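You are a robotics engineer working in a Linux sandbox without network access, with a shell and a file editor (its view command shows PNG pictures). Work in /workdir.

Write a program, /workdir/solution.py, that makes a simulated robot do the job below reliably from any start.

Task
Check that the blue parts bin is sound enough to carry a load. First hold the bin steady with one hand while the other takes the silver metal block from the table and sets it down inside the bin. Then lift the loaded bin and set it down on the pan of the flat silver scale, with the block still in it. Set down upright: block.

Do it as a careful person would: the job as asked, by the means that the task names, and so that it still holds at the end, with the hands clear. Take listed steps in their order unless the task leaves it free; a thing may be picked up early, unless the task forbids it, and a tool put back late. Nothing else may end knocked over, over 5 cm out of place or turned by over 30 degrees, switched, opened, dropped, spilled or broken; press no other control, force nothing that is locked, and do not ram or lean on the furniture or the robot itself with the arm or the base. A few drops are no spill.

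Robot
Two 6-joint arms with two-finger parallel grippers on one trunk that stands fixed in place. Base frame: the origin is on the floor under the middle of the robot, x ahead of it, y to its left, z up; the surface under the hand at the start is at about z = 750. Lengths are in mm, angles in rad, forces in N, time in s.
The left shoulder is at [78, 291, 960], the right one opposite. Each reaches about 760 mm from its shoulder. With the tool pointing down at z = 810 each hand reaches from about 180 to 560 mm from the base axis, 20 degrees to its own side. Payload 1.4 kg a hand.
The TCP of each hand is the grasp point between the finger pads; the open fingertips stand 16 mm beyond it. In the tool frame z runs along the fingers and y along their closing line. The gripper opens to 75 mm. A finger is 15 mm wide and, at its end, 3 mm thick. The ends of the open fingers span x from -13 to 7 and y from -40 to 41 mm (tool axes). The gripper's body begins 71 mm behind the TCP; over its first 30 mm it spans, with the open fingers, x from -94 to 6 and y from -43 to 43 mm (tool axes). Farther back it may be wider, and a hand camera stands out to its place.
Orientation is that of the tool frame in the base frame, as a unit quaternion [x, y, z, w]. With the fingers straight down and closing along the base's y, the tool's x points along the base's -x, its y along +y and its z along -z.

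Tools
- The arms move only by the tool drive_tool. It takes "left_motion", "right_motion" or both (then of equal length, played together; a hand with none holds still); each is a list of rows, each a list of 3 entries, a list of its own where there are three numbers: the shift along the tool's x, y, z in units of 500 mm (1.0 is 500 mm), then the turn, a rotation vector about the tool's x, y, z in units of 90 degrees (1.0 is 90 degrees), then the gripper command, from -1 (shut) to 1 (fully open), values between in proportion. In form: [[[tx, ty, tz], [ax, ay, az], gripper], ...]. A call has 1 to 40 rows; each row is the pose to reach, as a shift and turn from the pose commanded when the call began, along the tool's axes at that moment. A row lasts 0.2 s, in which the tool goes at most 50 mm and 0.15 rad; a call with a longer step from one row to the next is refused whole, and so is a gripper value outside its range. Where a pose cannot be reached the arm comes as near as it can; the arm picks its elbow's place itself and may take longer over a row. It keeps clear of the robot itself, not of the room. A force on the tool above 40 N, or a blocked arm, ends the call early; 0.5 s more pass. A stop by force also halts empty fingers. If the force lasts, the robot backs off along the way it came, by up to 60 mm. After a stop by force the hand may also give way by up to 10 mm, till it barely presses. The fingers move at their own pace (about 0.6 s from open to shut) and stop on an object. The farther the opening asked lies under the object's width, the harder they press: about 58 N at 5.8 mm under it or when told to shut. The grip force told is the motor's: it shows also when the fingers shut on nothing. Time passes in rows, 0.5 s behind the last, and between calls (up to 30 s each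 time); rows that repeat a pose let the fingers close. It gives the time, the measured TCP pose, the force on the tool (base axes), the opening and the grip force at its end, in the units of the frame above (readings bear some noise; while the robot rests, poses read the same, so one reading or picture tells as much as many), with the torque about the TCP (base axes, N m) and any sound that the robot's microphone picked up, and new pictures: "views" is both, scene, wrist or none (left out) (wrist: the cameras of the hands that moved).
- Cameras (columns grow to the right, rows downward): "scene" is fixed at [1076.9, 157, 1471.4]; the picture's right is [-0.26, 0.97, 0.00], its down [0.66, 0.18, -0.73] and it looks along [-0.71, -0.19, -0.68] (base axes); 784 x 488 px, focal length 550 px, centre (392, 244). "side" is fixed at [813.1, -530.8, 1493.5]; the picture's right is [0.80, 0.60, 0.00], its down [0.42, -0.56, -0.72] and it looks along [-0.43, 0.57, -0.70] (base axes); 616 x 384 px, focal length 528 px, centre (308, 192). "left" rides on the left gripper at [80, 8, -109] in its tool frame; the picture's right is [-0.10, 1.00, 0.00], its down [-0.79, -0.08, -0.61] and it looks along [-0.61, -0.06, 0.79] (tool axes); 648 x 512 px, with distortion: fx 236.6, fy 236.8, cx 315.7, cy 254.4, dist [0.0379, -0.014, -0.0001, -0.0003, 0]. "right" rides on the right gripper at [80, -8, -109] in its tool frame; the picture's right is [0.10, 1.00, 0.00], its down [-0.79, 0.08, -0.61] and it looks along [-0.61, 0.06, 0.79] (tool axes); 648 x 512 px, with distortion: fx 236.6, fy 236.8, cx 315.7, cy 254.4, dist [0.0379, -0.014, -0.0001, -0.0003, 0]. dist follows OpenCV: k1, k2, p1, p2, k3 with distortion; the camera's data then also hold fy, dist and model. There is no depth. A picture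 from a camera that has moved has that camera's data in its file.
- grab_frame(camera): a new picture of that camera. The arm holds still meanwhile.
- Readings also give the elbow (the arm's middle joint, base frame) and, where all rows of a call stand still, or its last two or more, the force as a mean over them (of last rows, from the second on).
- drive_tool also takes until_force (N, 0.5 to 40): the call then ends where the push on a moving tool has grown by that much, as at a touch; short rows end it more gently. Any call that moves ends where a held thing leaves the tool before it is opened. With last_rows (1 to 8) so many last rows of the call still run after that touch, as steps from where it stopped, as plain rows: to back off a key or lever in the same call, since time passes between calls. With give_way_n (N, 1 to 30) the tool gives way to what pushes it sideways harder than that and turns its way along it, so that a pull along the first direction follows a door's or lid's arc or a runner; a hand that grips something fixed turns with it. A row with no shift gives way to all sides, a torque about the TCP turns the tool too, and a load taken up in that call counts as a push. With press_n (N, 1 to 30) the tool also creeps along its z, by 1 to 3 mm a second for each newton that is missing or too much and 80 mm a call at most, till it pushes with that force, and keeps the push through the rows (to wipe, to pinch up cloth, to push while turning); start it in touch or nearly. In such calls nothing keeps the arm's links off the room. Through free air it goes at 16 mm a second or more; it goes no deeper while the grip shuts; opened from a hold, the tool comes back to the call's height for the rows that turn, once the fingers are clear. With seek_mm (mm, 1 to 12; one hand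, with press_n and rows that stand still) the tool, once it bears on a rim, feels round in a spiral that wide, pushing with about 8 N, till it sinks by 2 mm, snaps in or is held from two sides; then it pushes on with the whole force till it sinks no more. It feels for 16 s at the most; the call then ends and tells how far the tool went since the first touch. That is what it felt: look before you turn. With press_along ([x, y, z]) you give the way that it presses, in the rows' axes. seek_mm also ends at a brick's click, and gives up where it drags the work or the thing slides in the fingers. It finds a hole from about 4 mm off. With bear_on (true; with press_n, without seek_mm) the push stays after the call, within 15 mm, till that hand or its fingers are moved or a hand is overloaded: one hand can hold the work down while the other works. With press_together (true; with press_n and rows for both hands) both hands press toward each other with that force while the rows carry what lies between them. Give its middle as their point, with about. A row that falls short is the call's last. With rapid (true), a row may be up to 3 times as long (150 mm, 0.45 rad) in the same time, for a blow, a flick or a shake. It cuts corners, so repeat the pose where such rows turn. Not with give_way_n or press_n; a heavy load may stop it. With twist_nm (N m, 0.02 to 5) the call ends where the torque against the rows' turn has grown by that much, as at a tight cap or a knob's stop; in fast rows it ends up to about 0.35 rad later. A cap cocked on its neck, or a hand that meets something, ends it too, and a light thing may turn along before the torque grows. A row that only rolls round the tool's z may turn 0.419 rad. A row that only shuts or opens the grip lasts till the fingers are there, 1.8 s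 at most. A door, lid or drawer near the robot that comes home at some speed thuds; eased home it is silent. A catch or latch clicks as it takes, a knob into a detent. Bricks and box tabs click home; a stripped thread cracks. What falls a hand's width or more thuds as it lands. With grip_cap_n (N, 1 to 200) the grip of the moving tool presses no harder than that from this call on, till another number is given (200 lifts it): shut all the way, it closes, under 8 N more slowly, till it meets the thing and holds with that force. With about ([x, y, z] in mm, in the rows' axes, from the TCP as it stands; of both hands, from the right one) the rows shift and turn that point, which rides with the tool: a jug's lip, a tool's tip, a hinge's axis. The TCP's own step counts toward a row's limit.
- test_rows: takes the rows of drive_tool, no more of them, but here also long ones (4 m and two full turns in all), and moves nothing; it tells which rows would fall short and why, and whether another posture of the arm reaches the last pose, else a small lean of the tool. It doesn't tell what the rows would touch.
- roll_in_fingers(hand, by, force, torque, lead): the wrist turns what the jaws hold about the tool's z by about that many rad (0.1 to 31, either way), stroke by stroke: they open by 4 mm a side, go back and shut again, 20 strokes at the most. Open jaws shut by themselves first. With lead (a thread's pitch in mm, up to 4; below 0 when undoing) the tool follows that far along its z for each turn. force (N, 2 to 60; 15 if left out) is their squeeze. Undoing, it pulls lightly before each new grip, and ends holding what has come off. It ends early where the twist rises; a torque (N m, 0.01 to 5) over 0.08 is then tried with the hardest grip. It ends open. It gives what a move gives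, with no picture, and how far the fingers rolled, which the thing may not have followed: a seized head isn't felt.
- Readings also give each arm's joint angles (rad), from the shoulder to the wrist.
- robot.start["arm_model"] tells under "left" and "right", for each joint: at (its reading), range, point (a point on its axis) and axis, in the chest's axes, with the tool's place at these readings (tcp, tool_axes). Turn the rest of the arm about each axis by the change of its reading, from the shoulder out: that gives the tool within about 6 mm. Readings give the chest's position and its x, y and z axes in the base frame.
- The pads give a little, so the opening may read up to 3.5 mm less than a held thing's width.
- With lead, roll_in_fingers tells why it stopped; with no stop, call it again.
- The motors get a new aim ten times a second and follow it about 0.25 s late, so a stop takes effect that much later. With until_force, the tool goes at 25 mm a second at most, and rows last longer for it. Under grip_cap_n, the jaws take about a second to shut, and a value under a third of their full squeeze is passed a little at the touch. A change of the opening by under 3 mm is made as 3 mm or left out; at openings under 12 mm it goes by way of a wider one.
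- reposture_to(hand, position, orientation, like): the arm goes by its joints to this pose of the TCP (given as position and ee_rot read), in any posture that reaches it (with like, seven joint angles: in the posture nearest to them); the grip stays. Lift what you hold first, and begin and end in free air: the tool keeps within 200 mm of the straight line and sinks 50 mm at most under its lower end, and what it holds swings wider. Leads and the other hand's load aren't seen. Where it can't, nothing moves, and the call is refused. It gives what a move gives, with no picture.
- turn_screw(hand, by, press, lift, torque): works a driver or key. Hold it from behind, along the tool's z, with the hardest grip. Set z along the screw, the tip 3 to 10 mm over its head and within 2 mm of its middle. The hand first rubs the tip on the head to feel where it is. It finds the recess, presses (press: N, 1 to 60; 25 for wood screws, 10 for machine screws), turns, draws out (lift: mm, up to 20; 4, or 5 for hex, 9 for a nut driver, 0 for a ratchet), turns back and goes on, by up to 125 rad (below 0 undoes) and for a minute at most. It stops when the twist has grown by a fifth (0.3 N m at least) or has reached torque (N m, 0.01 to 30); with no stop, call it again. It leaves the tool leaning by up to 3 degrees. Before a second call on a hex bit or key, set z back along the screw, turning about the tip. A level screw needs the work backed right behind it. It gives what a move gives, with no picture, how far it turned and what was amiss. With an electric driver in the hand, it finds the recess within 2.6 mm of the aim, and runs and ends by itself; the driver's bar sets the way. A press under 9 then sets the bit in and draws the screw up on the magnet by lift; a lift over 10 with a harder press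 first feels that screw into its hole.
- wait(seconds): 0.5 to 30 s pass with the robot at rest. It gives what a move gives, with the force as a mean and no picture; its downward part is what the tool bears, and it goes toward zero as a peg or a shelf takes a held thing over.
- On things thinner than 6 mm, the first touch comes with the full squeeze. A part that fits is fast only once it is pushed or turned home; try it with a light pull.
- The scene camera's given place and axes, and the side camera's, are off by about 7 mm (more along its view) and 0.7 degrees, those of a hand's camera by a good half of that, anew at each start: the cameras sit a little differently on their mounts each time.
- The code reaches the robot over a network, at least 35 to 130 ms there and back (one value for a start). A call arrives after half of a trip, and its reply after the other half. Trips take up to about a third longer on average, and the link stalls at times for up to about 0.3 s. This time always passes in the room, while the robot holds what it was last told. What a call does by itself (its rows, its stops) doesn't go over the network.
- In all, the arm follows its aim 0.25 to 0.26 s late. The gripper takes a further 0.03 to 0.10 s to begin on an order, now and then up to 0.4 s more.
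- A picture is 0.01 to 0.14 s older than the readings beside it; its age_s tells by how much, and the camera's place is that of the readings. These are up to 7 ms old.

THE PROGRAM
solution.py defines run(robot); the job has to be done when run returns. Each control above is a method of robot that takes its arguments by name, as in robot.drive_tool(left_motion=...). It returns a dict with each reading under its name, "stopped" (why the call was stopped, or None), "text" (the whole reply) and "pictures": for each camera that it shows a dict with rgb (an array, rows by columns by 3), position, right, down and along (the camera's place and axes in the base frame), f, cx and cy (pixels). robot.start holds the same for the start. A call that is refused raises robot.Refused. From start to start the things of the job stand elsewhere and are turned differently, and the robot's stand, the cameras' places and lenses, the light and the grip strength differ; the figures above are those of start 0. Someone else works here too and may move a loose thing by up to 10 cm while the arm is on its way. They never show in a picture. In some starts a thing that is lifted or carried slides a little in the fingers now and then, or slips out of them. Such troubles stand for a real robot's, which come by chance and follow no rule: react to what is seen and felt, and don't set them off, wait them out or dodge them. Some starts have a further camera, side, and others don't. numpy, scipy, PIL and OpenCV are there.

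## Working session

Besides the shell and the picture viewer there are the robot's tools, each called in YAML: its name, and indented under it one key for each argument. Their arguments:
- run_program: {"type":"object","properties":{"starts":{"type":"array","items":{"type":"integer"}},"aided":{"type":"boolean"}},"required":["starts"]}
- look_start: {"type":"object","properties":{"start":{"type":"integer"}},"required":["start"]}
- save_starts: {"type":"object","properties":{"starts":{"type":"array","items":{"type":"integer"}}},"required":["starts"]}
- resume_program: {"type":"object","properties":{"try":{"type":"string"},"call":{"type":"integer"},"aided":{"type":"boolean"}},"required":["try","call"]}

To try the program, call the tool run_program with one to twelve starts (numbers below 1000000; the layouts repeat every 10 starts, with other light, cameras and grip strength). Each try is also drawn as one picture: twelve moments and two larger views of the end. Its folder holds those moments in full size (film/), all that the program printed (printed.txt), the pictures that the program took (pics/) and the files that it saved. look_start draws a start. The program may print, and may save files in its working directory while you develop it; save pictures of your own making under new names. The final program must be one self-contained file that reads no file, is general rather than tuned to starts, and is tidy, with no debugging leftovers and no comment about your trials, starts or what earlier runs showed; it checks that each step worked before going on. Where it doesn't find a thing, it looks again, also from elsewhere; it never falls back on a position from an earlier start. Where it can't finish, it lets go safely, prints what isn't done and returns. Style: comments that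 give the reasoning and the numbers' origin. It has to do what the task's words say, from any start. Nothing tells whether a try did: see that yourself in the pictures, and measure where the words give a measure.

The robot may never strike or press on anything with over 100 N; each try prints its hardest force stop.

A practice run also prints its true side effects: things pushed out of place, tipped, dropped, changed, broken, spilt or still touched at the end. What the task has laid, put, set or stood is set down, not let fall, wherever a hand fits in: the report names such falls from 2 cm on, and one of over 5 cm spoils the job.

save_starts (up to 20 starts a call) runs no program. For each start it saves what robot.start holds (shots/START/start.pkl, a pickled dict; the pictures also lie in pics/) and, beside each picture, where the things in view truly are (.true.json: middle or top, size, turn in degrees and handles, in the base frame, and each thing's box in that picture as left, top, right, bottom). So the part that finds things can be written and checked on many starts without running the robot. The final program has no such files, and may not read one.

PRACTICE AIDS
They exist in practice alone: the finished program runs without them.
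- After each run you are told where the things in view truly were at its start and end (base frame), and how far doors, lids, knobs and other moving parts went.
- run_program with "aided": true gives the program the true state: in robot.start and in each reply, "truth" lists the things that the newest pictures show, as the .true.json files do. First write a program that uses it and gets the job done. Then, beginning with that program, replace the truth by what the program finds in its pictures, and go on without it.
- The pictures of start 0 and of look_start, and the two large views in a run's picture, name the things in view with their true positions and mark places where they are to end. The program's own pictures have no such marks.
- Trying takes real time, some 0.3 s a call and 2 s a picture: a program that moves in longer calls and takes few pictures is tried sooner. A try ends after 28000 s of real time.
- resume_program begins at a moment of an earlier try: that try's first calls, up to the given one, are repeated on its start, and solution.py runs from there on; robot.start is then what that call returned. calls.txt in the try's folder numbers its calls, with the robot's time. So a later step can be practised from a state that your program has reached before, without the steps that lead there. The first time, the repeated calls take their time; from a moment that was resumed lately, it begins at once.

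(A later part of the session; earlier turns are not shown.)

```bash
cd /workdir && cat src/d_vision.py
```

```text
# ---------------------------------------------------------------- seeing

def sample(image, pixels):
    """Bilinear values of a one-channel image at an array of (column, row)."""
    return map_coordinates(image, [pixels[..., 1], pixels[..., 0]], order=1, mode="nearest")


def corrected(pose, error, pivot):
    """The pose after a small correction: a shift, and a turn about pivot (six numbers)."""
    axes = turn(error[3:])
    return pivot + axes @ (pose[0] - pivot) + error[:3], axes @ pose[1]


def spread(shift, angle):
    return np.r_[[shift] * 3, [angle] * 3]


class View:
    """A picture, the camera that took it, and how far that camera is off its given pose."""

    def __init__(self, camera, picture, error, leeway, pivot=None):
        self.camera = camera
        self.given = np.array(picture["position"]), np.array([picture[k] for k in ("right", "down", "along")]).T
        self.error, self.expected, self.leeway = np.array(error), np.array(error), leeway
        self.pivot = self.given[0] if pivot is None else pivot
        self.focal = np.array([picture["f"], picture.get("fy", picture["f"])])
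        self.centre = np.array([picture["cx"], picture["cy"]])
        self.distortion = np.array(picture.get("dist", np.zeros(5)), float)
        rgb = cv2.GaussianBlur(np.asarray(picture["rgb"], np.float32), (0, 0), 0.8)
        self.size = np.array(rgb.shape[1::-1])
        self.light = np.log(rgb.mean(2) + 15)
        # One number parts the three materials in light and in shade: the wooden table
        # is at 0.12 to 0.3, bare metal near 0 and the bin at -0.3 to -0.6.
        self.warmth = (rgb[..., 0] - rgb[..., 2]) / (rgb[..., 0] + rgb[..., 2] + 20)
        self.blue = np.clip((-self.warmth - 0.12) / 0.2, 0, 1)
        # The same against the light of the neighbourhood: here a blurred edge stays in its place.
        self.chill = (rgb[..., 2] - rgb[..., 0]) / cv2.GaussianBlur(rgb[..., 0] + rgb[..., 2] + 20, (0, 0), 5)
        self.open = np.ones(self.light.shape, bool)  # where nothing known stands in the way
        # Cameras differ in their colour cast, so metal is told from the table as this one sees it.
        x, y = combinations(np.arange(250, 700, 10), np.arange(-400, 200, 10))
        table = self.look_up(self.warmth, self.project(np.c_[x, y, np.full(len(x), TABLE_Z)]))
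        wood = np.median(np.r_[table[table > 0.04], 0.1])
        self.metal = np.clip(2.5 - 3.3 * self.warmth / wood, 0, 1) * np.clip((self.warmth + 0.24) / 0.08, 0, 1)
        self.other = np.maximum(1 - self.metal, rgb[..., 0] > 248)  # over-exposed, wood is as white as metal

    @property
    def pose(self):
        return corrected(self.given, self.error, self.pivot)

    def project(self, points, pose=None):
        q = to_local(pose or self.pose, points)
        flat = q[..., :2] / np.maximum(q[..., 2:], 1e-3)  # what is behind lands far outside
        r2 = np.minimum(flat[..., :1] ** 2 + flat[..., 1:] ** 2, 3.5)  # the picture's corners are at 3.1
        return flat * (1 + r2 * (self.distortion[0] + r2 * self.distortion[1])) * self.focal + self.centre

    def rays(self, pixels):
        """Unit vectors along the lines of sight of these pixels."""
        flat = cv2.undistortPoints(((pixels - self.centre) / self.focal).reshape(-1, 1, 2), np.eye(3), self.distortion)
        rays = np.c_[flat[:, 0], np.ones(len(flat))] @ self.pose[1].T
        return rays / np.linalg.norm(rays, axis=1, keepdims=True)

    def mask(self, test):
        """Where a test of the lines of sight holds, tried at every fourth pixel."""
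        pixels = np.stack(np.meshgrid(*[np.arange(1.5, n, 4) for n in self.size]), axis=-1)
        return cv2.resize(test(self.rays(pixels)).reshape(pixels.shape[:2]).astype(np.uint8), tuple(self.size)) > 0

    def hide(self, centres, radii):
        """Leave out what these balls cover."""
        centres = centres - self.pose[0]
        tangent2 = (centres**2).sum(1) - radii**2
        centres, tangents = centres[tangent2 > 0], np.sqrt(tangent2[tangent2 > 0])
        self.open = self.open & ~self.mask(lambda rays: (rays @ centres.T > tangents).any(1))

    def behind(self, bin_pose, z):
        """A copy that also leaves out where the bin, if given, hides things at height z."""
        view, eye = copy(self), self.pose[0]
        if bin_pose is not None:
            covered = self.mask(lambda rays: bin_hits(bin_pose, eye, rays) * -rays[:, 2] < eye[2] - z) & (self.blue > 0.5)
            view.open = self.open & (cv2.dilate(covered.astype(np.uint8), np.ones((5, 5), np.uint8)) == 0)
        return view

    def magnification(self, point):
        return self.focal[0] / np.linalg.norm(point - self.pose[0])

    def doubt(self, point):
        """By how many mm the camera may misplace this point."""
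        return np.hypot(self.leeway[0], self.leeway[3] * np.linalg.norm(point - self.pose[0]))

    def align(self, seen, pose):
        """Correct the camera so that what it has seen at one pose is at the other."""
        place, axes = compose(compose(pose, inverse(seen)), self.pose)
        axes = axes @ self.given[1].T
        self.error = np.r_[place - self.pivot - axes @ (self.given[0] - self.pivot), turn_vector(axes)]

    def look_up(self, image, pixels):
        """Nearest values of an image; zero outside the picture and behind the robot."""
        column, row = (np.clip(pixels[..., k] + 1.5, 0, self.size[k] + 1).astype(int) for k in (0, 1))
        return np.pad(image * self.open, 1)[row, column]

    def shows(self, pixels):
        return self.look_up(self.open, pixels)

    def grain(self, shape, blur):
        """Per pixel, a complex number whose angle is twice that of the edge there; its size is 1 at a clear edge."""
        total, energy = 0, 0
        for image in [self.blue] if shape is BIN_SHAPE else [self.light, 3 * self.chill]:
            image = cv2.GaussianBlur(image, (0, 0), blur)
            slope = (cv2.Sobel(image, -1, 1, 0) + 1j * cv2.Sobel(image, -1, 0, 1)) * blur / 8
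            total, energy = total - slope**2, energy + np.abs(slope) ** 2
        return total / (energy + 0.04**2)


CROSS = np.array([(0, 0), (1, 0), (-1, 0), (0, 1), (0, -1)])
BIN_CORE = np.c_[40 * CROSS, np.full(len(CROSS), 30)]


class Shape:
    """Points along a thing's edges, each with the edge's direction and the normals of the two faces there."""

    def __init__(self, edges, step, half=None, foot=0.0):
        """half gives the half sizes of a flat metal top and its height; foot is the height of the table."""
        rows = []
        for start, end, *normals in edges:
            way = np.subtract(end, start)
            length = np.linalg.norm(way)
            count = max(round(length / step), 1)
            rows += [(start + way * (k + 0.5) / count, way / length, *normals) for k in range(count)]
        self.points, self.directions, *self.normals = np.array(rows, float).transpose(1, 0, 2)
        self.weights, self.core = np.ones(len(rows)), BIN_CORE
        if half is not None:
            self.core = np.c_[0.7 * half[:2].min() * CROSS, np.full(len(CROSS), half[2])]
            # Upright metal faces mirror the table and fade into it; a top mirrors the ceiling.
            self.weights += 2 * (self.points[:, 2] > half[2] - 1e-3)
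            signs = np.array([(x, y) for x in (-1, 0, 1) for y in (-1, 0, 1) if x or y])
            self.top = np.c_[0.65 * signs * half[:2], np.full(8, half[2])]
            self.around = np.c_[signs * (half[:2] + 25), np.full(8, foot)]


def box_edges(corner):
    """The twelve edges of a box; corner gives the corner that belongs to three signs."""
    edges = []
    for axis, first, second in itertools.product(range(3), (-1, 1), (-1, 1)):
        along, a, b = np.roll(np.eye(3), -axis, axis=0)
        a, b = first * a, second * b
        edges.append((corner(a + b - along), corner(a + b + along), a, b))
    return edges


def bin_point(x, y, z, inset=0.0):
    """The point of the bin's outside at height z; x and y run from -1 to 1."""
    half = BIN_FOOT + (BIN_TOP - BIN_FOOT) * z / BIN_HEIGHT
    return np.array([x * (half[0] - inset), y * half[1], z])


def bin_model():
    """The bin's edges, and its walls as quadrilaterals."""
    top, low = BIN_HEIGHT, BIN_FRONT_HEIGHT
    edges = [edge for edge in box_edges(lambda s: bin_point(s[0], s[1], top * (s[2] > 0)))
             if not (edge[2][1] < 0 and edge[3][2] > 0)]  # no rim over the front
    edges.append((bin_point(-1, -1, low, BIN_POST), bin_point(1, -1, low, BIN_POST), (0, -1, 0), UP))
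    walls = [[bin_point(x, y, 0) for x, y in ((-1, -1), (1, -1), (1, 1), (-1, 1))]]
    for y, high in ((-1, low), (1, top)):
        walls.append([bin_point(x, y, z) for x, z in ((-1, 0), (1, 0), (1, high), (-1, high))])
    for x in (-1, 1):
        post = [bin_point(x, -1, z, inset) for z, inset in ((low, BIN_POST), (top, BIN_POST), (top, 0), (low, 0))]
        walls += [post, [bin_point(x, y, z) for y, z in ((-1, 0), (1, 0), (1, top), (-1, top))]]
        edges.append((post[0], post[1], (0, -1, 0), UP))
    return Shape(edges, 12), np.array(walls)


def scale_model():
    """The straight parts of the edge of the scale's plate."""
    edges = []
    for normal, along in ((np.roll([s, 0], k), np.roll([0, 1], k)) for s in (-1, 1) for k in (0, 1)):
        start, end = (np.r_[normal * SCALE + s * along * (SCALE - SCALE_CORNER), SCALE_HEIGHT] for s in (-1, 1))
        edges.append((start, end, UP, UP))
    return Shape(edges, 12, np.r_[SCALE, SCALE_HEIGHT])


def block_model(half):
    return Shape(box_edges(lambda signs: signs * half), 7, half, -half[2])


BIN_SHAPE, BIN_WALLS = bin_model()
SCALE_SHAPE = scale_model()
BLOCK_SHAPE, LYING_SHAPE = block_model(BLOCK), block_model(BLOCK[[0, 2, 1]])


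def bin_hits(bin_pose, eye, rays):
    """For each ray from eye, after how many of its lengths it meets the bin (inf if it does not)."""
    eye, rays = to_local(bin_pose, eye), rays @ bin_pose[1]
    corners = BIN_WALLS - eye
    normals = np.cross(corners[:, 1] - corners[:, 0], corners[:, 2] - corners[:, 1])
    sides = np.einsum("wck,nk->nwc", np.cross(corners, np.roll(corners, -1, axis=1)), rays)
    depth = (normals * corners[:, 0]).sum(1) / (rays @ normals.T + 1e-9)
    inside = (sides > 0).all(2) | (sides < 0).all(2)
    return np.where(inside & (depth > 0), depth, np.inf).min(1)


def colour_scores(view, shape, places, axes):
    """For arrays of poses, how surely the thing's top is metal and the table around it is not."""
    top, around = (view.project(places[:, None] + points @ axes.transpose(0, 2, 1)) for points in (shape.top, shape.around))
    metal, other = (view.look_up(image, pixels).sum(1) / np.maximum(view.shows(pixels).sum(1), 3)
                    for image, pixels in ((view.metal, top), (view.other, around)))
    return np.clip(2.5 * metal - 1.25, 0, 1) * np.clip(4 * other - 0.6, 0, 1)


def edge_scores(view, shape, places, axes, blur):
    """For arrays of poses, how much of the thing's visible edges the picture shows (1 at best)."""
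    grain, scores = view.grain(shape, blur), [np.zeros(0)]
    for first in range(0, len(places), 1000):  # in batches, to bound the memory
        place, back = places[first:first + 1000, None], axes[first:first + 1000].transpose(0, 2, 1)
        points = place + shape.points @ back
        eye = ((view.pose[0] - place) @ back.transpose(0, 2, 1))[:, 0]
        a, b = (eye @ normals.T > (shape.points * normals).sum(1) for normals in shape.normals)
        pixels = view.project(points)
        way = (view.project(points + shape.directions @ back) - pixels).view(complex)[..., 0] + 1e-9
        # Within the bin all is blue, so only its outline counts.
        length = np.minimum(np.abs(way), 5) * shape.weights * (a ^ b if shape is BIN_SHAPE else a | b)
        match = (view.look_up(grain, pixels) * way.conj() / way).real
        # A hidden edge is neither for nor against a pose; it counts half as a missing one.
        scores.append((match * length).sum(1) / ((1 + view.shows(pixels)) / 2 * length + 1e-6).sum(1))
    return np.concatenate(scores)


def find_edges(view, shape, pose, reach):
    """Look across the thing's visible edges, up to reach pixels each way, for the edge in the picture.

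    Gives the points looked from (thing's frame), the direction across, the pixel found and its weight.
    """
    eye, points = view.pose[0], to_world(pose, shape.points)
    if shape is BIN_SHAPE:
        # On the outline, a ray passing 2 mm aside meets the bin on one side only.
        aside = np.cross(points - eye, shape.directions @ pose[1].T)
        aside *= 2 / np.linalg.norm(aside, axis=1, keepdims=True)
        a, b = (np.isfinite(bin_hits(pose, eye, points + s * aside - eye)) for s in (1, -1))
        used, sign = a ^ b, np.where(a, 1, -1)
    else:
        sight = to_local(pose, eye) - shape.points
        used, sign = np.any([(sight * normals).sum(1) > 0 for normals in shape.normals], axis=0), 1
    pixels = view.project(points)
    way = view.project(points + shape.directions @ pose[1].T) - pixels
    across = (sign * np.array([-way[:, 1], way[:, 0]]) / (np.linalg.norm(way, axis=1) + 1e-9)).T
    used &= view.shows(pixels - 3 * across) & view.shows(pixels + 3 * across)
    pixels, across = pixels[used], across[used]

    offsets = np.arange(-reach - 1.0, reach + 1.1, 0.5)
    line = pixels[:, None] + offsets[:, None] * across[:, None]
    light, chill = (profile[:, 4:] - profile[:, :-4] for profile in (sample(view.light, line), sample(view.chill, line)))
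    strength = np.hypot(light, 3 * chill)
    if shape is BIN_SHAPE:  # a step towards blue; seen at a slant, a wall mirrors the table and looks grey
        before, after = (sample(view.warmth, line[:, 2:-2] + s * across[:, None]) for s in (-3, 3))
        strength = 3 * np.maximum(chill, 0) * ((before > -0.2) & (after < 0.03) & (before - after > 0.1))
    strength *= view.shows(line[:, 2:-2])
    peaks = np.pad((strength[:, 1:-1] >= strength[:, :-2]) & (strength[:, 1:-1] > strength[:, 2:]), ((0, 0), (1, 1)))
    clear = peaks * strength**2 / (strength**2 + 0.1**2)
    best = (clear * np.exp(-(offsets[2:-2] / reach) ** 2)).argmax(1)
    rows = np.arange(len(best))
    return shape.points[used], across, line[rows, best + 2], clear[rows, best]


def fit(things, views, reaches=(10, 7, 5, 3, 2, 2)):
    """Move things and cameras, each within its leeway, till the edges lie on those in the pictures.

    things are (shape, pose, leeway). Gives their poses and the share of each one's edges
    found in each view; the views keep their new errors. Edges are sought within reaches (mm).
    """
    prior = np.array([np.zeros(6)] * len(things) + [view.expected for view in views])
    leeway = np.array([thing[2] for thing in things] + [view.leeway for view in views])
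    state = np.array([np.zeros(6)] * len(things) + [view.error for view in views])
    shares = np.zeros((len(things), len(views)))
    for span in reaches:
        normal, gradient = np.eye(state.size), ((prior - state) / leeway).ravel()
        for (t, (shape, start, _)), (v, view) in itertools.product(enumerate(things), enumerate(views, len(things))):
            reach = round(np.clip(span * view.magnification(start[0]), 3, 30))
            local, across, found, weight = find_edges(view, shape, corrected(start, state[t], start[0]), reach)

            def misses(change):
                points = to_world(corrected(start, state[t] + change[:6], start[0]), local)
                camera = corrected(view.given, state[v] + change[6:], view.pivot)
                return ((found - view.project(points, camera)) * across).sum(1)

            miss = misses(np.zeros(12))
            slopes = np.array([(miss - misses(change)) * 100 for change in np.diag(np.r_[leeway[t], leeway[v]]) / 100])
            shares[t, v - len(things)] = (weight * (np.abs(miss) < 1.6)).sum() / (len(miss) + 5)
            # Far misses are mostly other edges. The errors of neighbouring points go together,
            # so each counts as good to 2 pixels only.
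            weight = weight / (1 + (2 * miss / reach) ** 2) ** 2 / 2**2
            index = np.r_[6 * t:6 * t + 6, 6 * v:6 * v + 6]
            normal[np.ix_(index, index)] += slopes * weight @ slopes.T
            gradient[index] += slopes * weight @ miss
        state += np.linalg.solve(normal, gradient).reshape(-1, 6) * leeway
        for view, error in zip(views, state[len(things):]):
            view.error = error.copy()
    return [corrected(pose, error, pose[0]) for (_, pose, _), error in zip(things, state)], shares


def search(shape, views, base, reach, step, turns, allowed=None):
    """Try the thing at shifts of up to reach and at turns about the vertical, from the pose base.

    Finds the pose that the views together like best, and gives for each view the
    score and the pose of its own best match within its camera's leeway of that.
    """
    offsets = np.arange(-reach, reach + 1.0, step)
    dx, dy, index = combinations(offsets, offsets, np.arange(len(turns)))
    places, axes = base[0] + np.c_[dx, dy, 0 * dx], (yawed(turns) @ base[1])[index]
    spots = places[::len(turns)]
    free = allowed(spots) if allowed else True
    size, total, volumes = (len(offsets), len(offsets), len(turns)), 0, []
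    for view in views:
        # First the cheap test: however it is turned, the thing's core has its colour.
        pixels = view.project(spots[:, None] + shape.core)
        core = view.look_up(view.blue if shape is BIN_SHAPE else view.metal, pixels).sum(1)
        tried = np.flatnonzero(np.repeat(free & (core > 0.5 + 0.55 * view.shows(pixels).sum(1)), len(turns)))
        colours = np.ones(len(tried)) if shape is BIN_SHAPE else colour_scores(view, shape, places[tried], axes[tried])
        alive, volume = tried[colours > 0], np.zeros(len(places))
        blur = np.clip(0.5 * step * view.magnification(base[0]), 1.3, 6)  # half a step of the search
        volume[alive] = colours[colours > 0] * edge_scores(view, shape, places[alive], axes[alive], blur)
        cells = 2 * round(1.5 * view.doubt(base[0]) / step) + 1
        volumes.append((volume.reshape(size), (cells, cells, 3)))
        # Any picture has chance matches of about 0.25; only what is beyond that adds up.
        excess = np.maximum(volume - 0.25, 0).reshape(size)
        total = total + maximum_filter(excess, (cells, cells, 3), mode="wrap") + excess / cells**2
    best, mark, matches = total.argmax(), np.zeros(size, bool), []
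    mark.flat[best] = True
    for volume, cells in volumes:
        own = np.where(maximum_filter(mark, cells, mode="wrap"), volume, -1).argmax()
        matches.append((volume.flat[own], (places[own], axes[own])))
    return matches


Sighting = namedtuple("Sighting", "score pose views")
NOTHING = Sighting(0.0, None, [])
SEEN = 0.42  # true matches score 0.45 to 0.9, chance ones up to 0.4
LEVEL = np.array([20, 20, 0.01, 1e-4, 1e-4, 0.2])  # leeway of a thing that rests on something level


def locate(shape, views, base, reach, step, turns, allowed=None):
    """Search for a thing, then fit it and the cameras that see it. The score adds up over these views."""
    matches = search(shape, views, base, reach, step, np.asarray(turns) * DEG, allowed)
    seen = [(copy(view), score, pose) for view, (score, pose) in zip(views, matches) if score > SEEN]
    if not seen:
        return NOTHING
    pose = min(seen, key=lambda match: match[0].doubt(base[0]) / match[1] ** 3)[2]
    for view, _, own in seen:
        view.align(own, pose)
    views = [match[0] for match in seen]
    (pose,), _ = fit([(shape, pose, LEVEL)], views)
    return Sighting(sum(match[1] - 0.25 for match in seen) + 0.25, pose, views)


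def display_first(views, scale):
    """The scale's outline is the same both ways round; the end with display and button has far more edges."""
    x, y = combinations(np.arange(-40.0, 66.0, 4.0), np.arange(-98.0, -73.0, 4.0))
    strip, votes = np.c_[x, y, np.full(len(x), SCALE_HEIGHT)], 0.0
    for view in views:
        busy = np.abs(view.grain(SCALE_SHAPE, 1.0))
        for way in (1, -1):
            pixels = view.project(to_world(scale, strip * [way, way, 1]))
            votes += way * (view.look_up(busy, pixels) - 0.12 * view.shows(pixels)).sum()
    return scale if votes > 0 else (scale[0], scale[1] @ yawed(np.pi))


def follow(shape, views, guesses, leeway):
    """Fit a thing that may be off the ground from each of these poses, the likeliest first; the score is the share of edges found."""
    best = NOTHING
    for guess in guesses:
        copies = [copy(view) for view in views]
        (pose,), shares = fit([(shape, guess, leeway)], copies, (24, 18, 13, 10, 7, 5, 3, 2))
        score = np.sort(shares[0])[-2:].mean()  # one view of several may have it hidden
        if score > best.score + 0.04:
            best = Sighting(score, pose, copies)
    return best


def on_bare_table(views, block):
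    """Places within the hands' reach that have nothing but table, and the block, for 70 mm around."""
    step = 10
    x, y = np.meshgrid(np.arange(120, 640, step), np.arange(-520, 521, step))
    points = np.stack([x, y, np.full(x.shape, TABLE_Z)], axis=-1).astype(float)
    bare = box_distance(to_local(block, points), 0, BLOCK) < 30
    for view in views:
        wood = view.other * (view.warmth > -0.02) * (view.warmth < 0.4)
        bare |= view.look_up(wood, view.project(points)) > 0.6
    disc = cv2.getStructuringElement(cv2.MORPH_ELLIPSE, (15, 15)).astype(np.float32)
    share = cv2.filter2D(bare.astype(np.float32), -1, disc / disc.sum(), borderType=cv2.BORDER_CONSTANT)
    return points[::3, ::3][share[::3, ::3] > 0.97][:, :2]
```

```bash
cd /workdir && cat src/e_motion.py devwrap.py dev.py build.sh
```

```text
# ---------------------------------------------------------------- arms and cameras

ROW_TIME, MAX_ROWS = 0.2, 40  # from the description of drive_tool, as are the units below
SHIFT_UNIT, TURN_UNIT = 500.0, np.pi / 2
FREE, CAREFUL, GENTLE = 200.0, 110.0, 55.0  # top speeds in mm/s
RADIAN = 330.0                              # a turn of 1 rad counts as this many mm
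# How far off a camera may be, from the robot's description; each match of it with the others narrows that.
HAND_LEEWAY, FIXED_LEEWAY, LEAST_LEEWAY = spread(9, 3 * DEG), spread(6, 0.6 * DEG), spread(1.5, 0.15 * DEG)


class Link:
    """The robot, with its latest readings and the pictures taken since."""

    def __init__(self, robot):
        self.robot = robot
        self.reply = robot.start
        self.pictures = dict(robot.start["pictures"])

    def drive(self, hand, rows):
        try:
            self.reply = self.robot.drive_tool(**{hand + "_motion": rows}, views="none")
        except self.robot.Refused as refusal:
            raise Trouble(f"the {hand} arm refused a move: {refusal}")
        self.pictures = {}

    def picture(self, camera):
        if camera not in self.pictures:
            self.pictures[camera] = self.robot.grab_frame(camera=camera)["pictures"][camera]
        return self.pictures[camera]


class Arm:
    """One arm. Three poses matter: the commanded one (aim), the one read, and the true one.

    The joints are soft, so a load pulls the read pose centimetres off the aim. The true
    pose is a few degrees and mm off the read one; the hand's camera tells by how much.
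    """

    def __init__(self, link, hand):
        self.link, self.hand = link, hand
        self.aim = self.read
        self.error, self.leeway = np.zeros(6), HAND_LEEWAY
        self.asked_opening = FULL_OPENING
        self.grip = None     # the tool's pose in the frame of what it grips
        self.origin = None   # where that thing stood, as long as it is off the ground
        self.way_out = []    # shifts that lead back from the last grip into free air

    @property
    def read(self):
        reply = self.link.reply
        return np.array(reply[self.hand + "_position"]), Rotation.from_quat(reply[self.hand + "_ee_rot"]).as_matrix()

    @property
    def pose(self):
        return corrected(self.read, self.error, self.read[0])

    @property
    def held_pose(self):
        return compose(self.pose, inverse(self.grip))

    @property
    def opening(self):
        return self.link.reply[self.hand + "_opening"]

    def balls(self):
        return balls_at(self.hand, self.pose, self.opening)

    def drive(self, aim, speed, rest=1):
        """Take the aim along a straight line, easing in and out, and rest there for some rows."""
        length, angle = gap(self.aim, aim)
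        length = max(length, RADIAN * angle)
        self.leeway = np.minimum(self.leeway + HAND_LEEWAY * length / 400, HAND_LEEWAY)  # the error changes with posture
        count = int(np.pi / 2 * length / (speed * ROW_TIME)) + 1
        shares = np.r_[(1 - np.cos(np.pi * np.arange(1, count + 1) / count)) / 2, np.ones(rest)]
        way, fingers = list(zip(*between(self.aim, aim, shares))), 2 * self.asked_opening / FULL_OPENING - 1
        for first in range(0, len(way), MAX_ROWS):
            part = way[first:first + MAX_ROWS]
            steps = [compose(inverse(self.aim), pose) for pose in part]
            self.link.drive(self.hand, [[(shift / SHIFT_UNIT).tolist(), (turn_vector(axes) / TURN_UNIT).tolist(), fingers]
                                        for shift, axes in steps])
            stopped = self.link.reply["stopped"]
            self.aim = self.read if stopped else part[-1]  # a stop puts the aim back to where the tool got
            if self.grip is not None and self.opening < 1:  # empty fingers read 0, on the wall about 3
                self.grip = self.origin = None
                raise Trouble(f"it slipped out of the {self.hand} hand")
            if stopped:
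                raise Trouble(f"the {self.hand} arm stopped: {stopped}")

    def move(self, goal, speed, lead=False):
        """Go to a true pose; with lead, the aim stays as far ahead of the tool as it is now."""
        aim = goal[0] - self.error[:3], turn(-self.error[3:]) @ goal[1]
        if lead:
            aim = aim[0] + self.aim[0] - self.read[0], self.aim[1] @ self.read[1].T @ aim[1]
        self.drive(aim, speed)

    def settle(self, goal, within, tries=3):
        """Lead the aim by what is still missing, till the tool is within (mm, rad) of a true pose."""
        for _ in range(tries):
            if np.all(np.less(gap(self.pose, goal), within)):
                return
            self.move(goal, GENTLE, lead=True)

    def set_opening(self, opening):
        self.asked_opening = opening
        self.drive(self.aim, GENTLE, rest=4)  # the fingers take up to 0.4 s to begin and 0.6 s to shut


class Cameras:
    """Makes views of the latest pictures, and keeps what is learnt about the cameras' errors."""

    def __init__(self, link, arms):
        self.link, self.arms = link, arms
        self.fixed = [camera for camera in link.pictures if camera not in arms]
        self.mounts = {camera: SimpleNamespace(error=np.zeros(6), leeway=FIXED_LEEWAY) for camera in self.fixed} | arms

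    def view(self, camera):
        mount = self.mounts[camera]
        view = View(camera, self.link.picture(camera), mount.error, mount.leeway, mount.read[0] if camera in self.arms else None)
        for arm in self.arms.values():
            centres, radii = arm.balls()
            view.hide(centres, radii + (7 if arm is mount else 15))  # a hand's own place in its picture is better known
        return view

    def views(self, *arms):
        """The views of the fixed cameras and of these hands."""
        return [self.view(camera) for camera in self.fixed + [arm.hand for arm in arms]]

    def adopt(self, sighting):
        for view in sighting.views:
            mount = self.mounts[view.camera]
            mount.error, mount.leeway = view.error, np.maximum(mount.leeway / 2, LEAST_LEEWAY)
        return sighting.pose


# ---- development only
import traceback, pickle
np.set_printoptions(precision=1,suppress=True,linewidth=200)
_TXT=[]; _T={}; _J=[None]; _REC=[]
def _log(s): _TXT.append(s)
def _tp(name):
    t=_T.get({'bin':'blue parts bin','block':'short test block','scale':'parts scale pan'}[name])
    if not t: return ''
    return f"[{' '.join('%d'%v for v in t.get('centre',t.get('top')))} y{t['yaw']:.0f} t{t.get('tilt',0):.0f}]"
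def _p(P,mid=0): return 'None' if P is None else f"({' '.join('%d'%round(v) for v in to_world(P,mid*UP))} y{np.degrees(yaw_of(P)):.0f} t{np.degrees(lean_of(P)):.0f})"
class _Robot:
    def __init__(s,r): s.r=r; s.start=r.start; s.Refused=r.Refused; s.n=0; s.note(r.start)
    def note(s,r):
        for t in r.get('truth',[]): _T[t['name']]=t
        return r
    def drive_tool(s,**k):
        s.n+=1; r=s.note(s.r.drive_tool(**k))
        if r['stopped']: _log('  STOP '+str(r['stopped']))
        snd=[l for l in r['text'].split('\n') if 'sound' in l or 'heard' in l or 'thud' in l]
        if snd: _log('  SND '+str(snd))
        return r
    def grab_frame(s,**k): s.n+=1; return s.note(s.r.grab_frame(**k))
def _wrap(name,fmt):
    f=getattr(Job,name)
    def g(self,*a,**k):
        if name.startswith(('see_','watch_')) and _SAVE:
            pre={n:getattr(self,n) for n in('bin','block','scale')}; mounts={c:(m.error,m.leeway) for c,m in self.cameras.mounts.items()}; grips={h:x.grip for h,x in self.arms.items()}
        r=f(self,*a,**k)
        if name.startswith(('see_','watch_')) and _SAVE:
            pics={c:{**p,'rgb':cv2.imencode('.png',p['rgb'])[1]} for c,p in self.link.pictures.items()}
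            _REC.append(dict(name=name,n=self.link.robot.n,pre=pre,mounts=mounts,grips=grips,holder=self.holder and self.holder.hand,args=[[x.hand for x in v] if isinstance(v,list) else getattr(v,'hand',v) for v in a],kw=k,reply={q:v for q,v in self.link.reply.items() if q not in('pictures','truth','text','arm_model')},pics=None if _REC and _REC[-1]['n']==self.link.robot.n else pics,truth=dict(_T)))
        _log(f"{self.link.robot.n} {self.link.reply['time_s']:.0f}s {name} "+fmt(self,r,*a)); return r
    setattr(Job,name,g)
_SAVE=True
_s=lambda n,mid:(lambda j,r,*a:f"{r.score:.2f} {_p(r.pose,mid)} {_tp(n)} "+' '.join(v.camera[:2]+(str(np.r_[v.error[:3],np.degrees(v.error[3:])].round().astype(int).tolist()).replace(' ','') if v.camera in OTHER else '') for v in r.views))
_wrap('see_bin',_s('bin',62.5)); _wrap('see_block',_s('block',0)); _wrap('see_scale',lambda j,r,*a:f"{r.score:.2f} {_p(r.pose and compose(r.pose,(PAN,np.eye(3))))} {_tp('scale')} "+' '.join(v.camera[:2] for v in r.views))
_wrap('watch_bin',lambda j,r:f"{_F[0]:.2f} {_p(j.bin,62.5)} {_tp('bin')} blk {_tp('block')}")
_wrap('watch_block',lambda j,r,a:f"{_F[0]:.2f} {_p(a.held_pose)} {_tp('block')} grip {a.grip[0]} {np.degrees(np.arccos(-a.grip[1][2,2])):.0f}")
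_wrap('take',lambda j,r,a,n,g,*x:f"{n} {a.hand} open {a.opening} grip {a.grip[0]} {np.degrees(np.arccos(-a.grip[1][2,2])):.0f}")
_wrap('set_down',lambda j,r,a,p:f"{_p(p)} held {_p(a.held_pose)} F {j.link.reply[a.hand+'_contact_force']}")
_F=[0]; _follow=follow
def follow(*a):
    r=_follow(*a); _F[0]=r.score; return r
_print=print
def print(*a): _log('## '+' '.join(map(str,a))); _print(*a)
_run=run
def run(robot):
    try: _run(_Robot(robot))
    except Exception: _log(traceback.format_exc()); _print(traceback.format_exc()[-600:])
    finally: open('log.txt','w').write('\n'.join(_TXT)+'\n'); pickle.dump(_REC,open('rec.pkl','wb'))
import time,sys,pickle,glob
exec(''.join(open(f'/workdir/src/{n}.py').read() for n in('a_head','b_arm_model','c_plan','d_vision')))
from geo import truth,start
from mont import mont
np.set_printoptions(precision=1,suppress=True,linewidth=200)
def poses(T):
    b=T['blue parts bin']; k=T['short test block']; p=T['parts scale pan']
    sc=standing(*p['top'][:2],p['yaw']*DEG); sc=shifted(sc,-sc[1]@[0,17.5,0])
    return standing(*b['centre'][:2],b['yaw']*DEG),standing(*k['centre'][:2],k['yaw']*DEG,787.5),sc
def readp(r,h): return np.array(r[h+'_position']),Rotation.from_quat(r[h+'_ee_rot']).as_matrix()
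def mkview(r,c):
    p=r['pictures'][c]
    v=View(c,p,np.zeros(6),spread(8,3*DEG),readp(r,c)[0]) if c in OTHER else View(c,p,np.zeros(6),spread(6,.6*DEG))
    for h in OTHER:
        ce,ra=balls_at(h,readp(r,h),r[h+'_opening']); v.hide(ce,ra+(7 if h==c else 15))
    v.rgb=p['rgb']; v.name=c
    return v
def draw(v,things,zoom=1,crop=None,cover=None,shade=True):
    im=np.ascontiguousarray(v.rgb[...,::-1]).copy()
    if shade: im[~v.open]=im[~v.open]*[1,.6,1]
    im=cv2.resize(im,None,fx=zoom,fy=zoom,interpolation=cv2.INTER_CUBIC)
    for shape,pose in things:
        l,a,f,w=find_edges(v,shape,pose,3)
        for q,ww in zip(v.project(to_world(pose,l)),w):
            cv2.circle(im,tuple(np.round((q+.5)*zoom-.5).astype(int).tolist()),1,(0,255,0) if ww>.5 else (0,0,255),-1)
    if crop is not None:
        c=np.clip(v.project(crop[0]),crop[1],v.size-crop[1]); a=((c-crop[1])*zoom).astype(int); n=int(2*crop[1]*zoom)
        im=im[a[1]:a[1]+n,a[0]:a[0]+n]
    return im
FIX=spread(1e-3,1e-6); FLAT=np.array([30,30,1e-3,1e-6,1e-6,.3])
def logs(pat='runs/004_*'):
    for d in sorted(glob.glob(pat)):
        T={}
        for tag,h,r in pickle.load(open(d+'/log.pkl','rb')):
            for t in r.get('truth',[]): T[t['name']]=t
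            if r['pictures'] and h+'_position' in r: yield d[-7:],tag,h,r,dict(T)
cd /workdir; cat src/a_head.py src/b_arm_model.py src/c_plan.py src/d_vision.py src/e_motion.py src/f_job.py "$@" > solution.py; python3 -m py_compile solution.py
```

```bash
cd /workdir && cat src/f_job.py
```

```text
# ---------------------------------------------------------------- the job

ROUNDS = 16        # an untroubled job takes three
MOVED_REACH = 130  # someone may move a thing by 100 mm
LAID = np.zeros(3), turn([np.pi / 2, 0, 0])  # the block's frame within that of the lying shape
# Where a hand looks from when something is not found: x, y (for the left hand), heading and tilt.
LOOKOUTS = [(330, 310, -0.7, 0.7), (300, 140, -0.3, 0.1), (450, 200, -0.3, 0.6), (280, 380, 0.2, 0.1)]


class Job:
    """Works in rounds: look where everything is, then do the next step that this calls for."""

    def __init__(self, robot):
        self.link = Link(robot)
        self.arms = {hand: Arm(self.link, hand) for hand in OTHER}
        self.cameras = Cameras(self.link, self.arms)
        self.bin = self.block = self.scale = None
        self.home = None    # where the bin was lifted from the table
        self.holder = None  # the arm that has the bin by its wall

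    @property
    def free_arms(self):
        return [arm for arm in self.arms.values() if arm is not self.holder]

    def room(self, arm, block=False):
        return Room(self.bin, self.block if block else None, self.arms[OTHER[arm.hand]].balls())

    # ---- what is the case

    def inside_bin(self, places):
        return box_distance(to_local(self.bin, places)[..., :2], 0, BIN_FOOT - BLOCK[0] / 2) < 0

    def block_stands(self):
        return lean_of(self.block) < np.pi / 4

    def bin_loaded(self):
        return self.block is not None and self.block_stands() and self.inside_bin(self.block[0])

    def over_scale(self, bin_pose):
        """The share of the bin's foot that is over the scale."""
        x, y = combinations(np.linspace(-1, 1, 9), np.linspace(-1, 1, 13))
        foot = to_local(self.scale, to_world(bin_pose, np.c_[x, y, 0 * x] * np.r_[BIN_FOOT, 0]))
        return (box_distance(foot[:, :2], 0, SCALE - SCALE_CORNER) < SCALE_CORNER).mean()

    def on_pan(self, bin_pose):
        """Whether the bin's middle is well within the pan, and its foot off the tare button."""
        off = np.abs(to_local(self.scale, bin_pose[0]) - PAN)
        return off[:2].max() < 50 and tare_clearance(self.scale, bin_pose[0][None], bin_pose[1][None])[0] > 2

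    # ---- looking

    def see_bin(self, arms):
        """Find the resting bin: near where it was, else anywhere."""
        views, found = self.cameras.views(*arms), NOTHING
        if self.bin is not None:
            found = locate(BIN_SHAPE, views, self.bin, MOVED_REACH, 10, np.arange(0, 360, 7.5))
        if found.score < 0.5:
            found = max(found, locate(BIN_SHAPE, views, standing(480, 0, 0), 400, 10, np.arange(0, 360, 7.5)), key=score_of)
        return found

    def see_scale(self, arms):
        """Find the scale. Half hidden, it would seem to wander, so a new place has to match clearly better."""
        views = [view.behind(self.bin, TABLE_Z + SCALE_HEIGHT) for view in self.cameras.views(*arms)]
        known = self.scale is not None
        stay = locate(SCALE_SHAPE, views, self.scale, 0, 10, [0]) if known else NOTHING
        found = locate(SCALE_SHAPE, views, self.scale if known else standing(560, 0, 0),
                       MOVED_REACH if known else 400, 10, np.arange(0, 180, 5))
        if found.score < max(stay.score + 0.2, 0.55):
            return stay
        return found._replace(pose=display_first(found.views, found.pose))

    def see_block(self, arms, anywhere):
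        """Find the block: as it was and near there, or standing or lying anywhere in the bin or on the table."""
        views = self.cameras.views(*arms)

        def on_table(places):
            reachable = np.min([np.linalg.norm(places - swivel, axis=1) for swivel in SWIVEL.values()], axis=0) < 700
            return reachable & (box_distance(to_local(self.bin, places)[:, :2], 0, BIN_FOOT) > 5)

        def attempt(base, lying, reach, allowed):
            shape, half, turns = (LYING_SHAPE, BLOCK[0], range(-90, 90, 10)) if lying else (BLOCK_SHAPE, BLOCK[2], range(-40, 50, 10))
            found = locate(shape, [view.behind(self.bin, base[0][2] + half) for view in views], base, reach, 6, turns, allowed)
            return found._replace(pose=compose(found.pose, LAID)) if lying and found.score else found

        if not anywhere:
            allowed = self.inside_bin if self.inside_bin(self.block[0]) else on_table
            if self.block_stands():
                return attempt(self.block, False, MOVED_REACH, allowed)
            # The lying shape's z is whichever long face is up.
            quarter = max((yawed(k * np.pi / 2) for k in range(4)), key=lambda axes: (self.block[1] @ axes)[2, 1])
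            found = attempt(compose((self.block[0], self.block[1] @ quarter), inverse(LAID)), True, MOVED_REACH, allowed)
            return found._replace(pose=(found.pose[0], found.pose[1] @ quarter.T)) if found.score else found
        options = []
        for lying, half in ((False, BLOCK[2]), (True, BLOCK[0])):
            options.append(attempt(compose(self.bin, standing(0, 0, 0, BIN_FLOOR + half)), lying, 108, self.inside_bin))
            options.append(attempt(standing(400, -60, 0, TABLE_Z + half), lying, 400, on_table))
        return max(options, key=score_of)

    def seek(self, name, see, sure):
        """Look for a thing till its score is sure, if need be with each free hand from several places."""
        lookouts = [(arm, None if self.bin is None else self.over_bin(arm)) for arm in self.free_arms if name == "block"]
        lookouts += [(arm, (np.array([x, side * y, 1020.0]), tool_axes(side * heading, tilt)))
                     for x, y, heading, tilt in LOOKOUTS for arm in self.free_arms for side in [1 if arm.hand == "left" else -1]]
        found = see(self.free_arms)
        for arm, pose in lookouts:
            if found.score >= sure:
                break
            route = pose and plan_route(arm.hand, arm.pose, pose, self.room(arm), FULL_OPENING)
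            if route:
                self.travel(arm, pose)
                found = see(self.free_arms)
                if found.score < sure:
                    self.travel(arm, PARK[arm.hand])
        if found.score < sure:
            raise Trouble(f"the {name} is not to be seen")
        return self.cameras.adopt(found)

    def over_bin(self, arm):
        """A pose from which this hand's camera looks steeply down into the bin."""
        out = (self.bin[0] - SWIVEL[arm.hand]) * [1, 1, 0]
        distance = np.linalg.norm(out)
        axes = tool_axes(np.arctan2(out[1], out[0]), np.clip((distance - 330) / 330, 0.1, 0.9))
        return at_height((self.bin[0] - out / distance * np.clip(distance - 560, 0, 200), axes), self.bin[0][2] + 235)

    def survey(self):
        self.bin = self.seek("bin", self.see_bin, 0.55)
        if self.scale is None:
            self.scale = self.seek("scale", self.see_scale, 0.7)
        else:
            self.scale = self.see_scale(self.free_arms).pose or self.scale
        if self.over_scale(self.bin) > 0.02:  # it may stand on the scale, or lean on its edge
            guesses = [standing(*self.bin[0][:2], yaw_of(self.bin), TABLE_Z + rise) for rise in (0, SCALE_HEIGHT)]
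            self.bin = follow(BIN_SHAPE, self.cameras.views(*self.free_arms), guesses, spread(12, 5 * DEG)).pose or self.bin
            share = self.over_scale(self.bin)
            if not 0.02 < share < 0.6:
                self.bin = standing(*self.bin[0][:2], yaw_of(self.bin), TABLE_Z + SCALE_HEIGHT * (share > 0.5))
        self.block = self.seek("block", lambda arms: self.see_block(arms, anywhere=True), 0.6)

    # ---- small steps

    def travel(self, arm, goal):
        route = plan_route(arm.hand, arm.pose, goal, self.room(arm, block=True), arm.asked_opening)
        if route is None:
            raise Trouble(f"the {arm.hand} hand has no free way")
        for pose in route:
            arm.move(pose, FREE)

    def take(self, arm, name, grip, opening, widths, see):
        """Grip the bin or the block. The hand looks twice on its way down, and goes by what its own camera sees."""
        middle, rises = (BIN_HEIGHT / 2 * UP, (130, WALL_RISE)) if name == "bin" else (0, (130, 55))
        thing, arm.asked_opening = getattr(self, name), opening
        if name == "block" and self.inside_bin(thing[0]):
            rises = (190, 130)  # still over the rim
        for rise in rises:
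            look = plan_look(arm.hand, compose(thing, grip), thing[0] + middle, rise, self.room(arm, block=name == "bin"), opening)
            if rise == rises[0]:
                self.travel(arm, look)
            else:
                arm.move(look, CAREFUL)
            found, before = see([arm]), thing
            if not found.score or (rise == rises[0] and arm.hand not in [view.camera for view in found.views]):
                raise Trouble(f"the {arm.hand} hand does not see the {name}")
            thing = self.cameras.adopt(found)
            setattr(self, name, thing)
            if np.any(np.greater(gap(thing, before), (30, 12 * DEG))):
                raise Trouble(f"the {name} is not where it was")
            look = compose(thing, compose(inverse(before), look))
        tool = compose(thing, grip)
        if gap(arm.pose, look)[0] > 8:
            arm.move(look, GENTLE)
        arm.way_out = [look[0] - tool[0]]
        arm.move(tool, GENTLE)
        arm.settle(tool, (4, 2 * DEG), tries=2)
        if gap(arm.pose, tool)[0] > 12:
            raise Trouble(f"something keeps the {arm.hand} hand from the {name}")
        grip = compose(inverse(thing), arm.pose)
        arm.set_opening(0)
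        if not widths[0] < arm.opening < widths[1]:
            arm.set_opening(opening)
            raise Trouble(f"the {arm.hand} hand did not get hold of the {name}")
        arm.grip = grip

    def bring(self, arm, pose, speed, within=(6, 2 * DEG)):
        """Take the held thing to a pose, making up for the arm's sag."""
        arm.move(compose(pose, arm.grip), speed, lead=True)
        arm.settle(compose(pose, arm.grip), within)

    def set_down(self, arm, pose):
        """Lower the held thing from just over a pose till it rests there."""
        arm.move(compose(pose, arm.grip), GENTLE / 2, lead=True)
        # Now the lead that bore the weight is given up. The aim ends 10 mm too low, more than
        # the height can be wrong by; so soft an arm presses with a few newtons then.
        arm.move(compose(shifted(pose, -10 * UP), arm.grip), GENTLE)
        arm.origin = None

    def let_go(self, arm):
        """Open the fingers, if they are on something, and go back into free air."""
        on_wall, arm.grip = arm is self.holder, None
        if on_wall:
            self.holder = None
        if 1 < arm.opening < WALL_OPENING - 3:
            arm.set_opening(WALL_OPENING if arm.opening < BLOCK[0] else LOOSE_OPENING)
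        while arm.way_out:
            arm.move(shifted(arm.pose, arm.way_out.pop(0)), CAREFUL)

    # ---- large steps

    def hold_bin(self, hand, grip):
        arm = self.arms[hand]
        self.travel(self.arms[OTHER[hand]], PARK[OTHER[hand]])
        self.take(arm, "bin", grip, WALL_OPENING, (1.5, 5.5), self.see_bin)
        self.holder = arm
        # Shutting may have drawn the bin to the fingers by some mm.
        self.bin = self.cameras.adopt(self.see_bin(self.free_arms)) or self.bin
        arm.grip = compose(inverse(self.bin), arm.pose)

    def release_bin(self):
        arm = self.holder
        self.let_go(arm)
        self.travel(arm, PARK[arm.hand])

    def watch_block(self, arm):
        """See how the block sits in the fingers: it may have turned about the pads, or slid down."""
        view = self.cameras.view(arm.hand)
        view.leeway = spread(0.01, 1e-4)  # only the block's place in the hand is in question
        guesses = [shifted(compose(arm.pose, compose((np.zeros(3), turn([0, angle * DEG, 0])), inverse(arm.grip))), -drop * UP)
                   for drop in (0, 10) for angle in (0, -12, 12)]
        found = follow(BLOCK_SHAPE, [view], guesses, spread(5, 5 * DEG))
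        if found.score > 0.45:
            arm.grip = compose(inverse(found.pose), arm.pose)

    def move_block(self, arm, hold, spot):
        """Take the block by this hold and set it down at spot."""
        self.take(arm, "block", hold, BLOCK_OPENING, (32, 40), lambda arms: self.see_block(arms, anywhere=False))
        arm.origin, arm.way_out = self.block, []
        up, over = block_way(self.block, spot, self.bin)
        self.bring(arm, up, CAREFUL)
        self.watch_block(arm)
        self.bring(arm, over, CAREFUL)
        self.watch_block(arm)
        tool = compose(spot, arm.grip)
        if min(*map(np.min, self.room(arm).check_lift(arm.hand, tool[0][None], tool[1][None], LOOSE_OPENING, 60))) < 0:
            raise Trouble("the block has slid too far in the fingers")
        self.bring(arm, shifted(spot, 14 * UP), CAREFUL, (6, 1.5 * DEG))
        arm.way_out = [(over[0][2] - spot[0][2]) * 0.75 * UP + 25 * UP]
        self.set_down(arm, spot)
        self.block = spot
        self.let_go(arm)

    def watch_bin(self):
        """See how the carried bin hangs: the hand bends under it, and the wall may turn between the pads."""
        arm = self.holder
        guesses = [compose(arm.pose, compose((np.zeros(3), turn([0, angle * DEG, 0])), inverse(arm.grip))) for angle in (0, -12, 12)]
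        found = follow(BIN_SHAPE, self.cameras.views(*self.free_arms), guesses, spread(12, 5 * DEG))
        if found.score > 0.45:
            arm.grip = compose(inverse(found.pose), arm.pose)
        self.bin = arm.held_pose

    def carry_bin(self, goal_of):
        """Lift the held bin, carry it level and set it down at goal_of(), which is asked anew on the way."""
        arm, start = self.holder, self.bin
        contents, self.block = compose(inverse(start), self.block), None
        arm.origin, height = start, TABLE_Z + CARRY_HEIGHT
        here = standing(*start[0][:2], yaw_of(start), height)
        # In steps: each adds what the last fell short by, so the bin hardly tips as its weight comes on.
        for z in np.linspace(start[0][2], height, 4)[1:]:
            self.bring(arm, at_height(here, z), GENTLE, (12, 3 * DEG))
        for _ in range(12):
            self.watch_bin()
            goal = goal_of()
            distance, angle = gap(here, at_height(goal, height))
            if distance < 12 and angle < 8 * DEG:
                break
            legs = np.ceil(max(distance, 100 * angle) / 75)
            self.bring(arm, here, GENTLE, (8, 2 * DEG)) if gap(self.bin, here)[1] > 4 * DEG else None
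            here = tuple(part[0] for part in between(here, at_height(goal, height), [1 / legs]))
            self.bring(arm, here, CAREFUL)
        for rise in (CARRY_HEIGHT - SCALE_HEIGHT - 10, 14, 14):
            self.bring(arm, shifted(goal, rise * UP), GENTLE, (4, 1.2 * DEG))
            self.watch_bin()
            if np.all(np.less(gap(self.bin, shifted(goal, 14 * UP)), (8, 2.5 * DEG))):
                break
        self.set_down(arm, goal)
        self.bin, self.block = goal, compose(goal, contents)
        self.release_bin()

    def pan_goal(self):
        """Where the held bin is to go; the scale is looked at again, as it may have been moved."""
        self.scale = self.see_scale(self.free_arms).pose or self.scale
        cost, goal = plan_goal(self.holder.hand, self.holder.grip, self.bin, self.scale)
        if not np.isfinite(cost):
            raise Trouble("the pan is out of reach by this grip")
        return goal

    def hold_for_carrying(self):
        arm = self.holder
        if arm is not None and np.isfinite(plan_goal(arm.hand, arm.grip, self.bin, self.scale)[0]):
            return
        if arm is not None:
            self.release_bin()
        cost, hand, grip, carry = min(plan_carries(self.bin, self.block, self.scale),
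                                      key=lambda option: option[0] + option[3], default=(np.inf,) * 4)
        if not np.isfinite(carry):
            raise Trouble("no grip carries the bin to the pan")
        self.hold_bin(hand, grip)

    def load_block(self):
        """The next step towards a block that stands in the bin."""
        loadable = self.block_stands() and not self.inside_bin(self.block[0])
        if self.holder is None:
            cost, hand, grip = plan_hold(self.bin, self.block, self.scale) if loadable else (np.inf, None, None)
            if hand is not None:
                self.hold_bin(hand, grip)
            elif not self.tried_holding:
                self.tried_holding = True
                self.hold_for_carrying()
        if self.holder is not None and loadable:
            arm, = self.free_arms
            cost, hold, spot = plan_loading(arm.hand, self.block, self.bin, self.holder.grip, self.room(arm))
            if hold is not None:
                return self.move_block(arm, hold, spot)
            if plan_hold(self.bin, self.block, self.scale)[1] is not None:
                return self.release_bin()
        # The block lies, or no hand can load it from where it is: it goes to a roomy place first.
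        bare = on_bare_table(self.cameras.views(*self.free_arms), self.block)
        (cost, block, hold, spot), arm = min(((plan_clearing(arm.hand, self.block, self.bin, self.room(arm), bare), arm)
                                              for arm in self.free_arms), key=lambda option: option[0][0])
        if hold is not None:
            self.block = block
            self.move_block(arm, hold, spot)
        elif self.holder is not None:
            self.release_bin()
        else:
            raise Trouble("no hand gets at the block")

    tried_holding = False

    def step(self):
        """Do what is due next. Tells whether the job was found done."""
        self.survey()
        raised = self.over_scale(self.bin) > 0.02
        if not raised:
            self.home = self.bin
        if self.bin_loaded():
            if self.on_pan(self.bin) and self.holder is None:
                return True
            for arm in self.free_arms:
                self.travel(arm, PARK[arm.hand])
            self.hold_for_carrying()
            self.carry_bin(self.pan_goal)
        elif raised and self.home is not None:  # on the scale only one hand reaches it
            self.hold_for_carrying()
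            self.carry_bin(lambda: self.home)
        else:
            self.load_block()
        return False

    def regroup(self):
        """After a trouble: put back what is still in the air, and free the hand that was at work."""
        for arm in sorted(self.arms.values(), key=lambda arm: arm is self.holder):
            if arm is self.holder and arm.origin is None and arm.grip is not None:
                continue  # it is only steadying the bin
            if arm.origin is not None:
                origin = arm.origin
                height = TABLE_Z + (CARRY_HEIGHT if arm is self.holder else BLOCK_RISE + BLOCK[2])
                for pose in (at_height(arm.held_pose, height), at_height(origin, height), shifted(origin, 14 * UP)):
                    self.bring(arm, pose, GENTLE)
                self.set_down(arm, origin)
            if not arm.way_out and arm.pose[0][2] < TABLE_Z + BLOCK_RISE + 30:
                arm.way_out = [(TABLE_Z + BLOCK_RISE + 30 - arm.pose[0][2]) * UP]
            self.let_go(arm)
            self.travel(arm, PARK[arm.hand])

    def finish(self):
        for _ in range(ROUNDS):
            try:
                if self.step():
                    return True
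            except Trouble as trouble:
                print(f"Trouble: {trouble}.")
                self.recover()
        return False

    def recover(self):
        for _ in range(3):
            try:
                return self.regroup()
            except Trouble as trouble:
                print(f"While clearing the hands: {trouble}.")


def score_of(sighting):
    return sighting.score


def run(robot):
    job = Job(robot)
    if job.finish():
        print("Done: the bin stands on the scale's pan with the block upright in it.")
        return
    if job.holder is not None:
        job.holder.grip = None
        job.recover()
    print("Not done: " + ("the bin is not on the pan." if job.bin_loaded() else "the block does not stand in the bin."))
```

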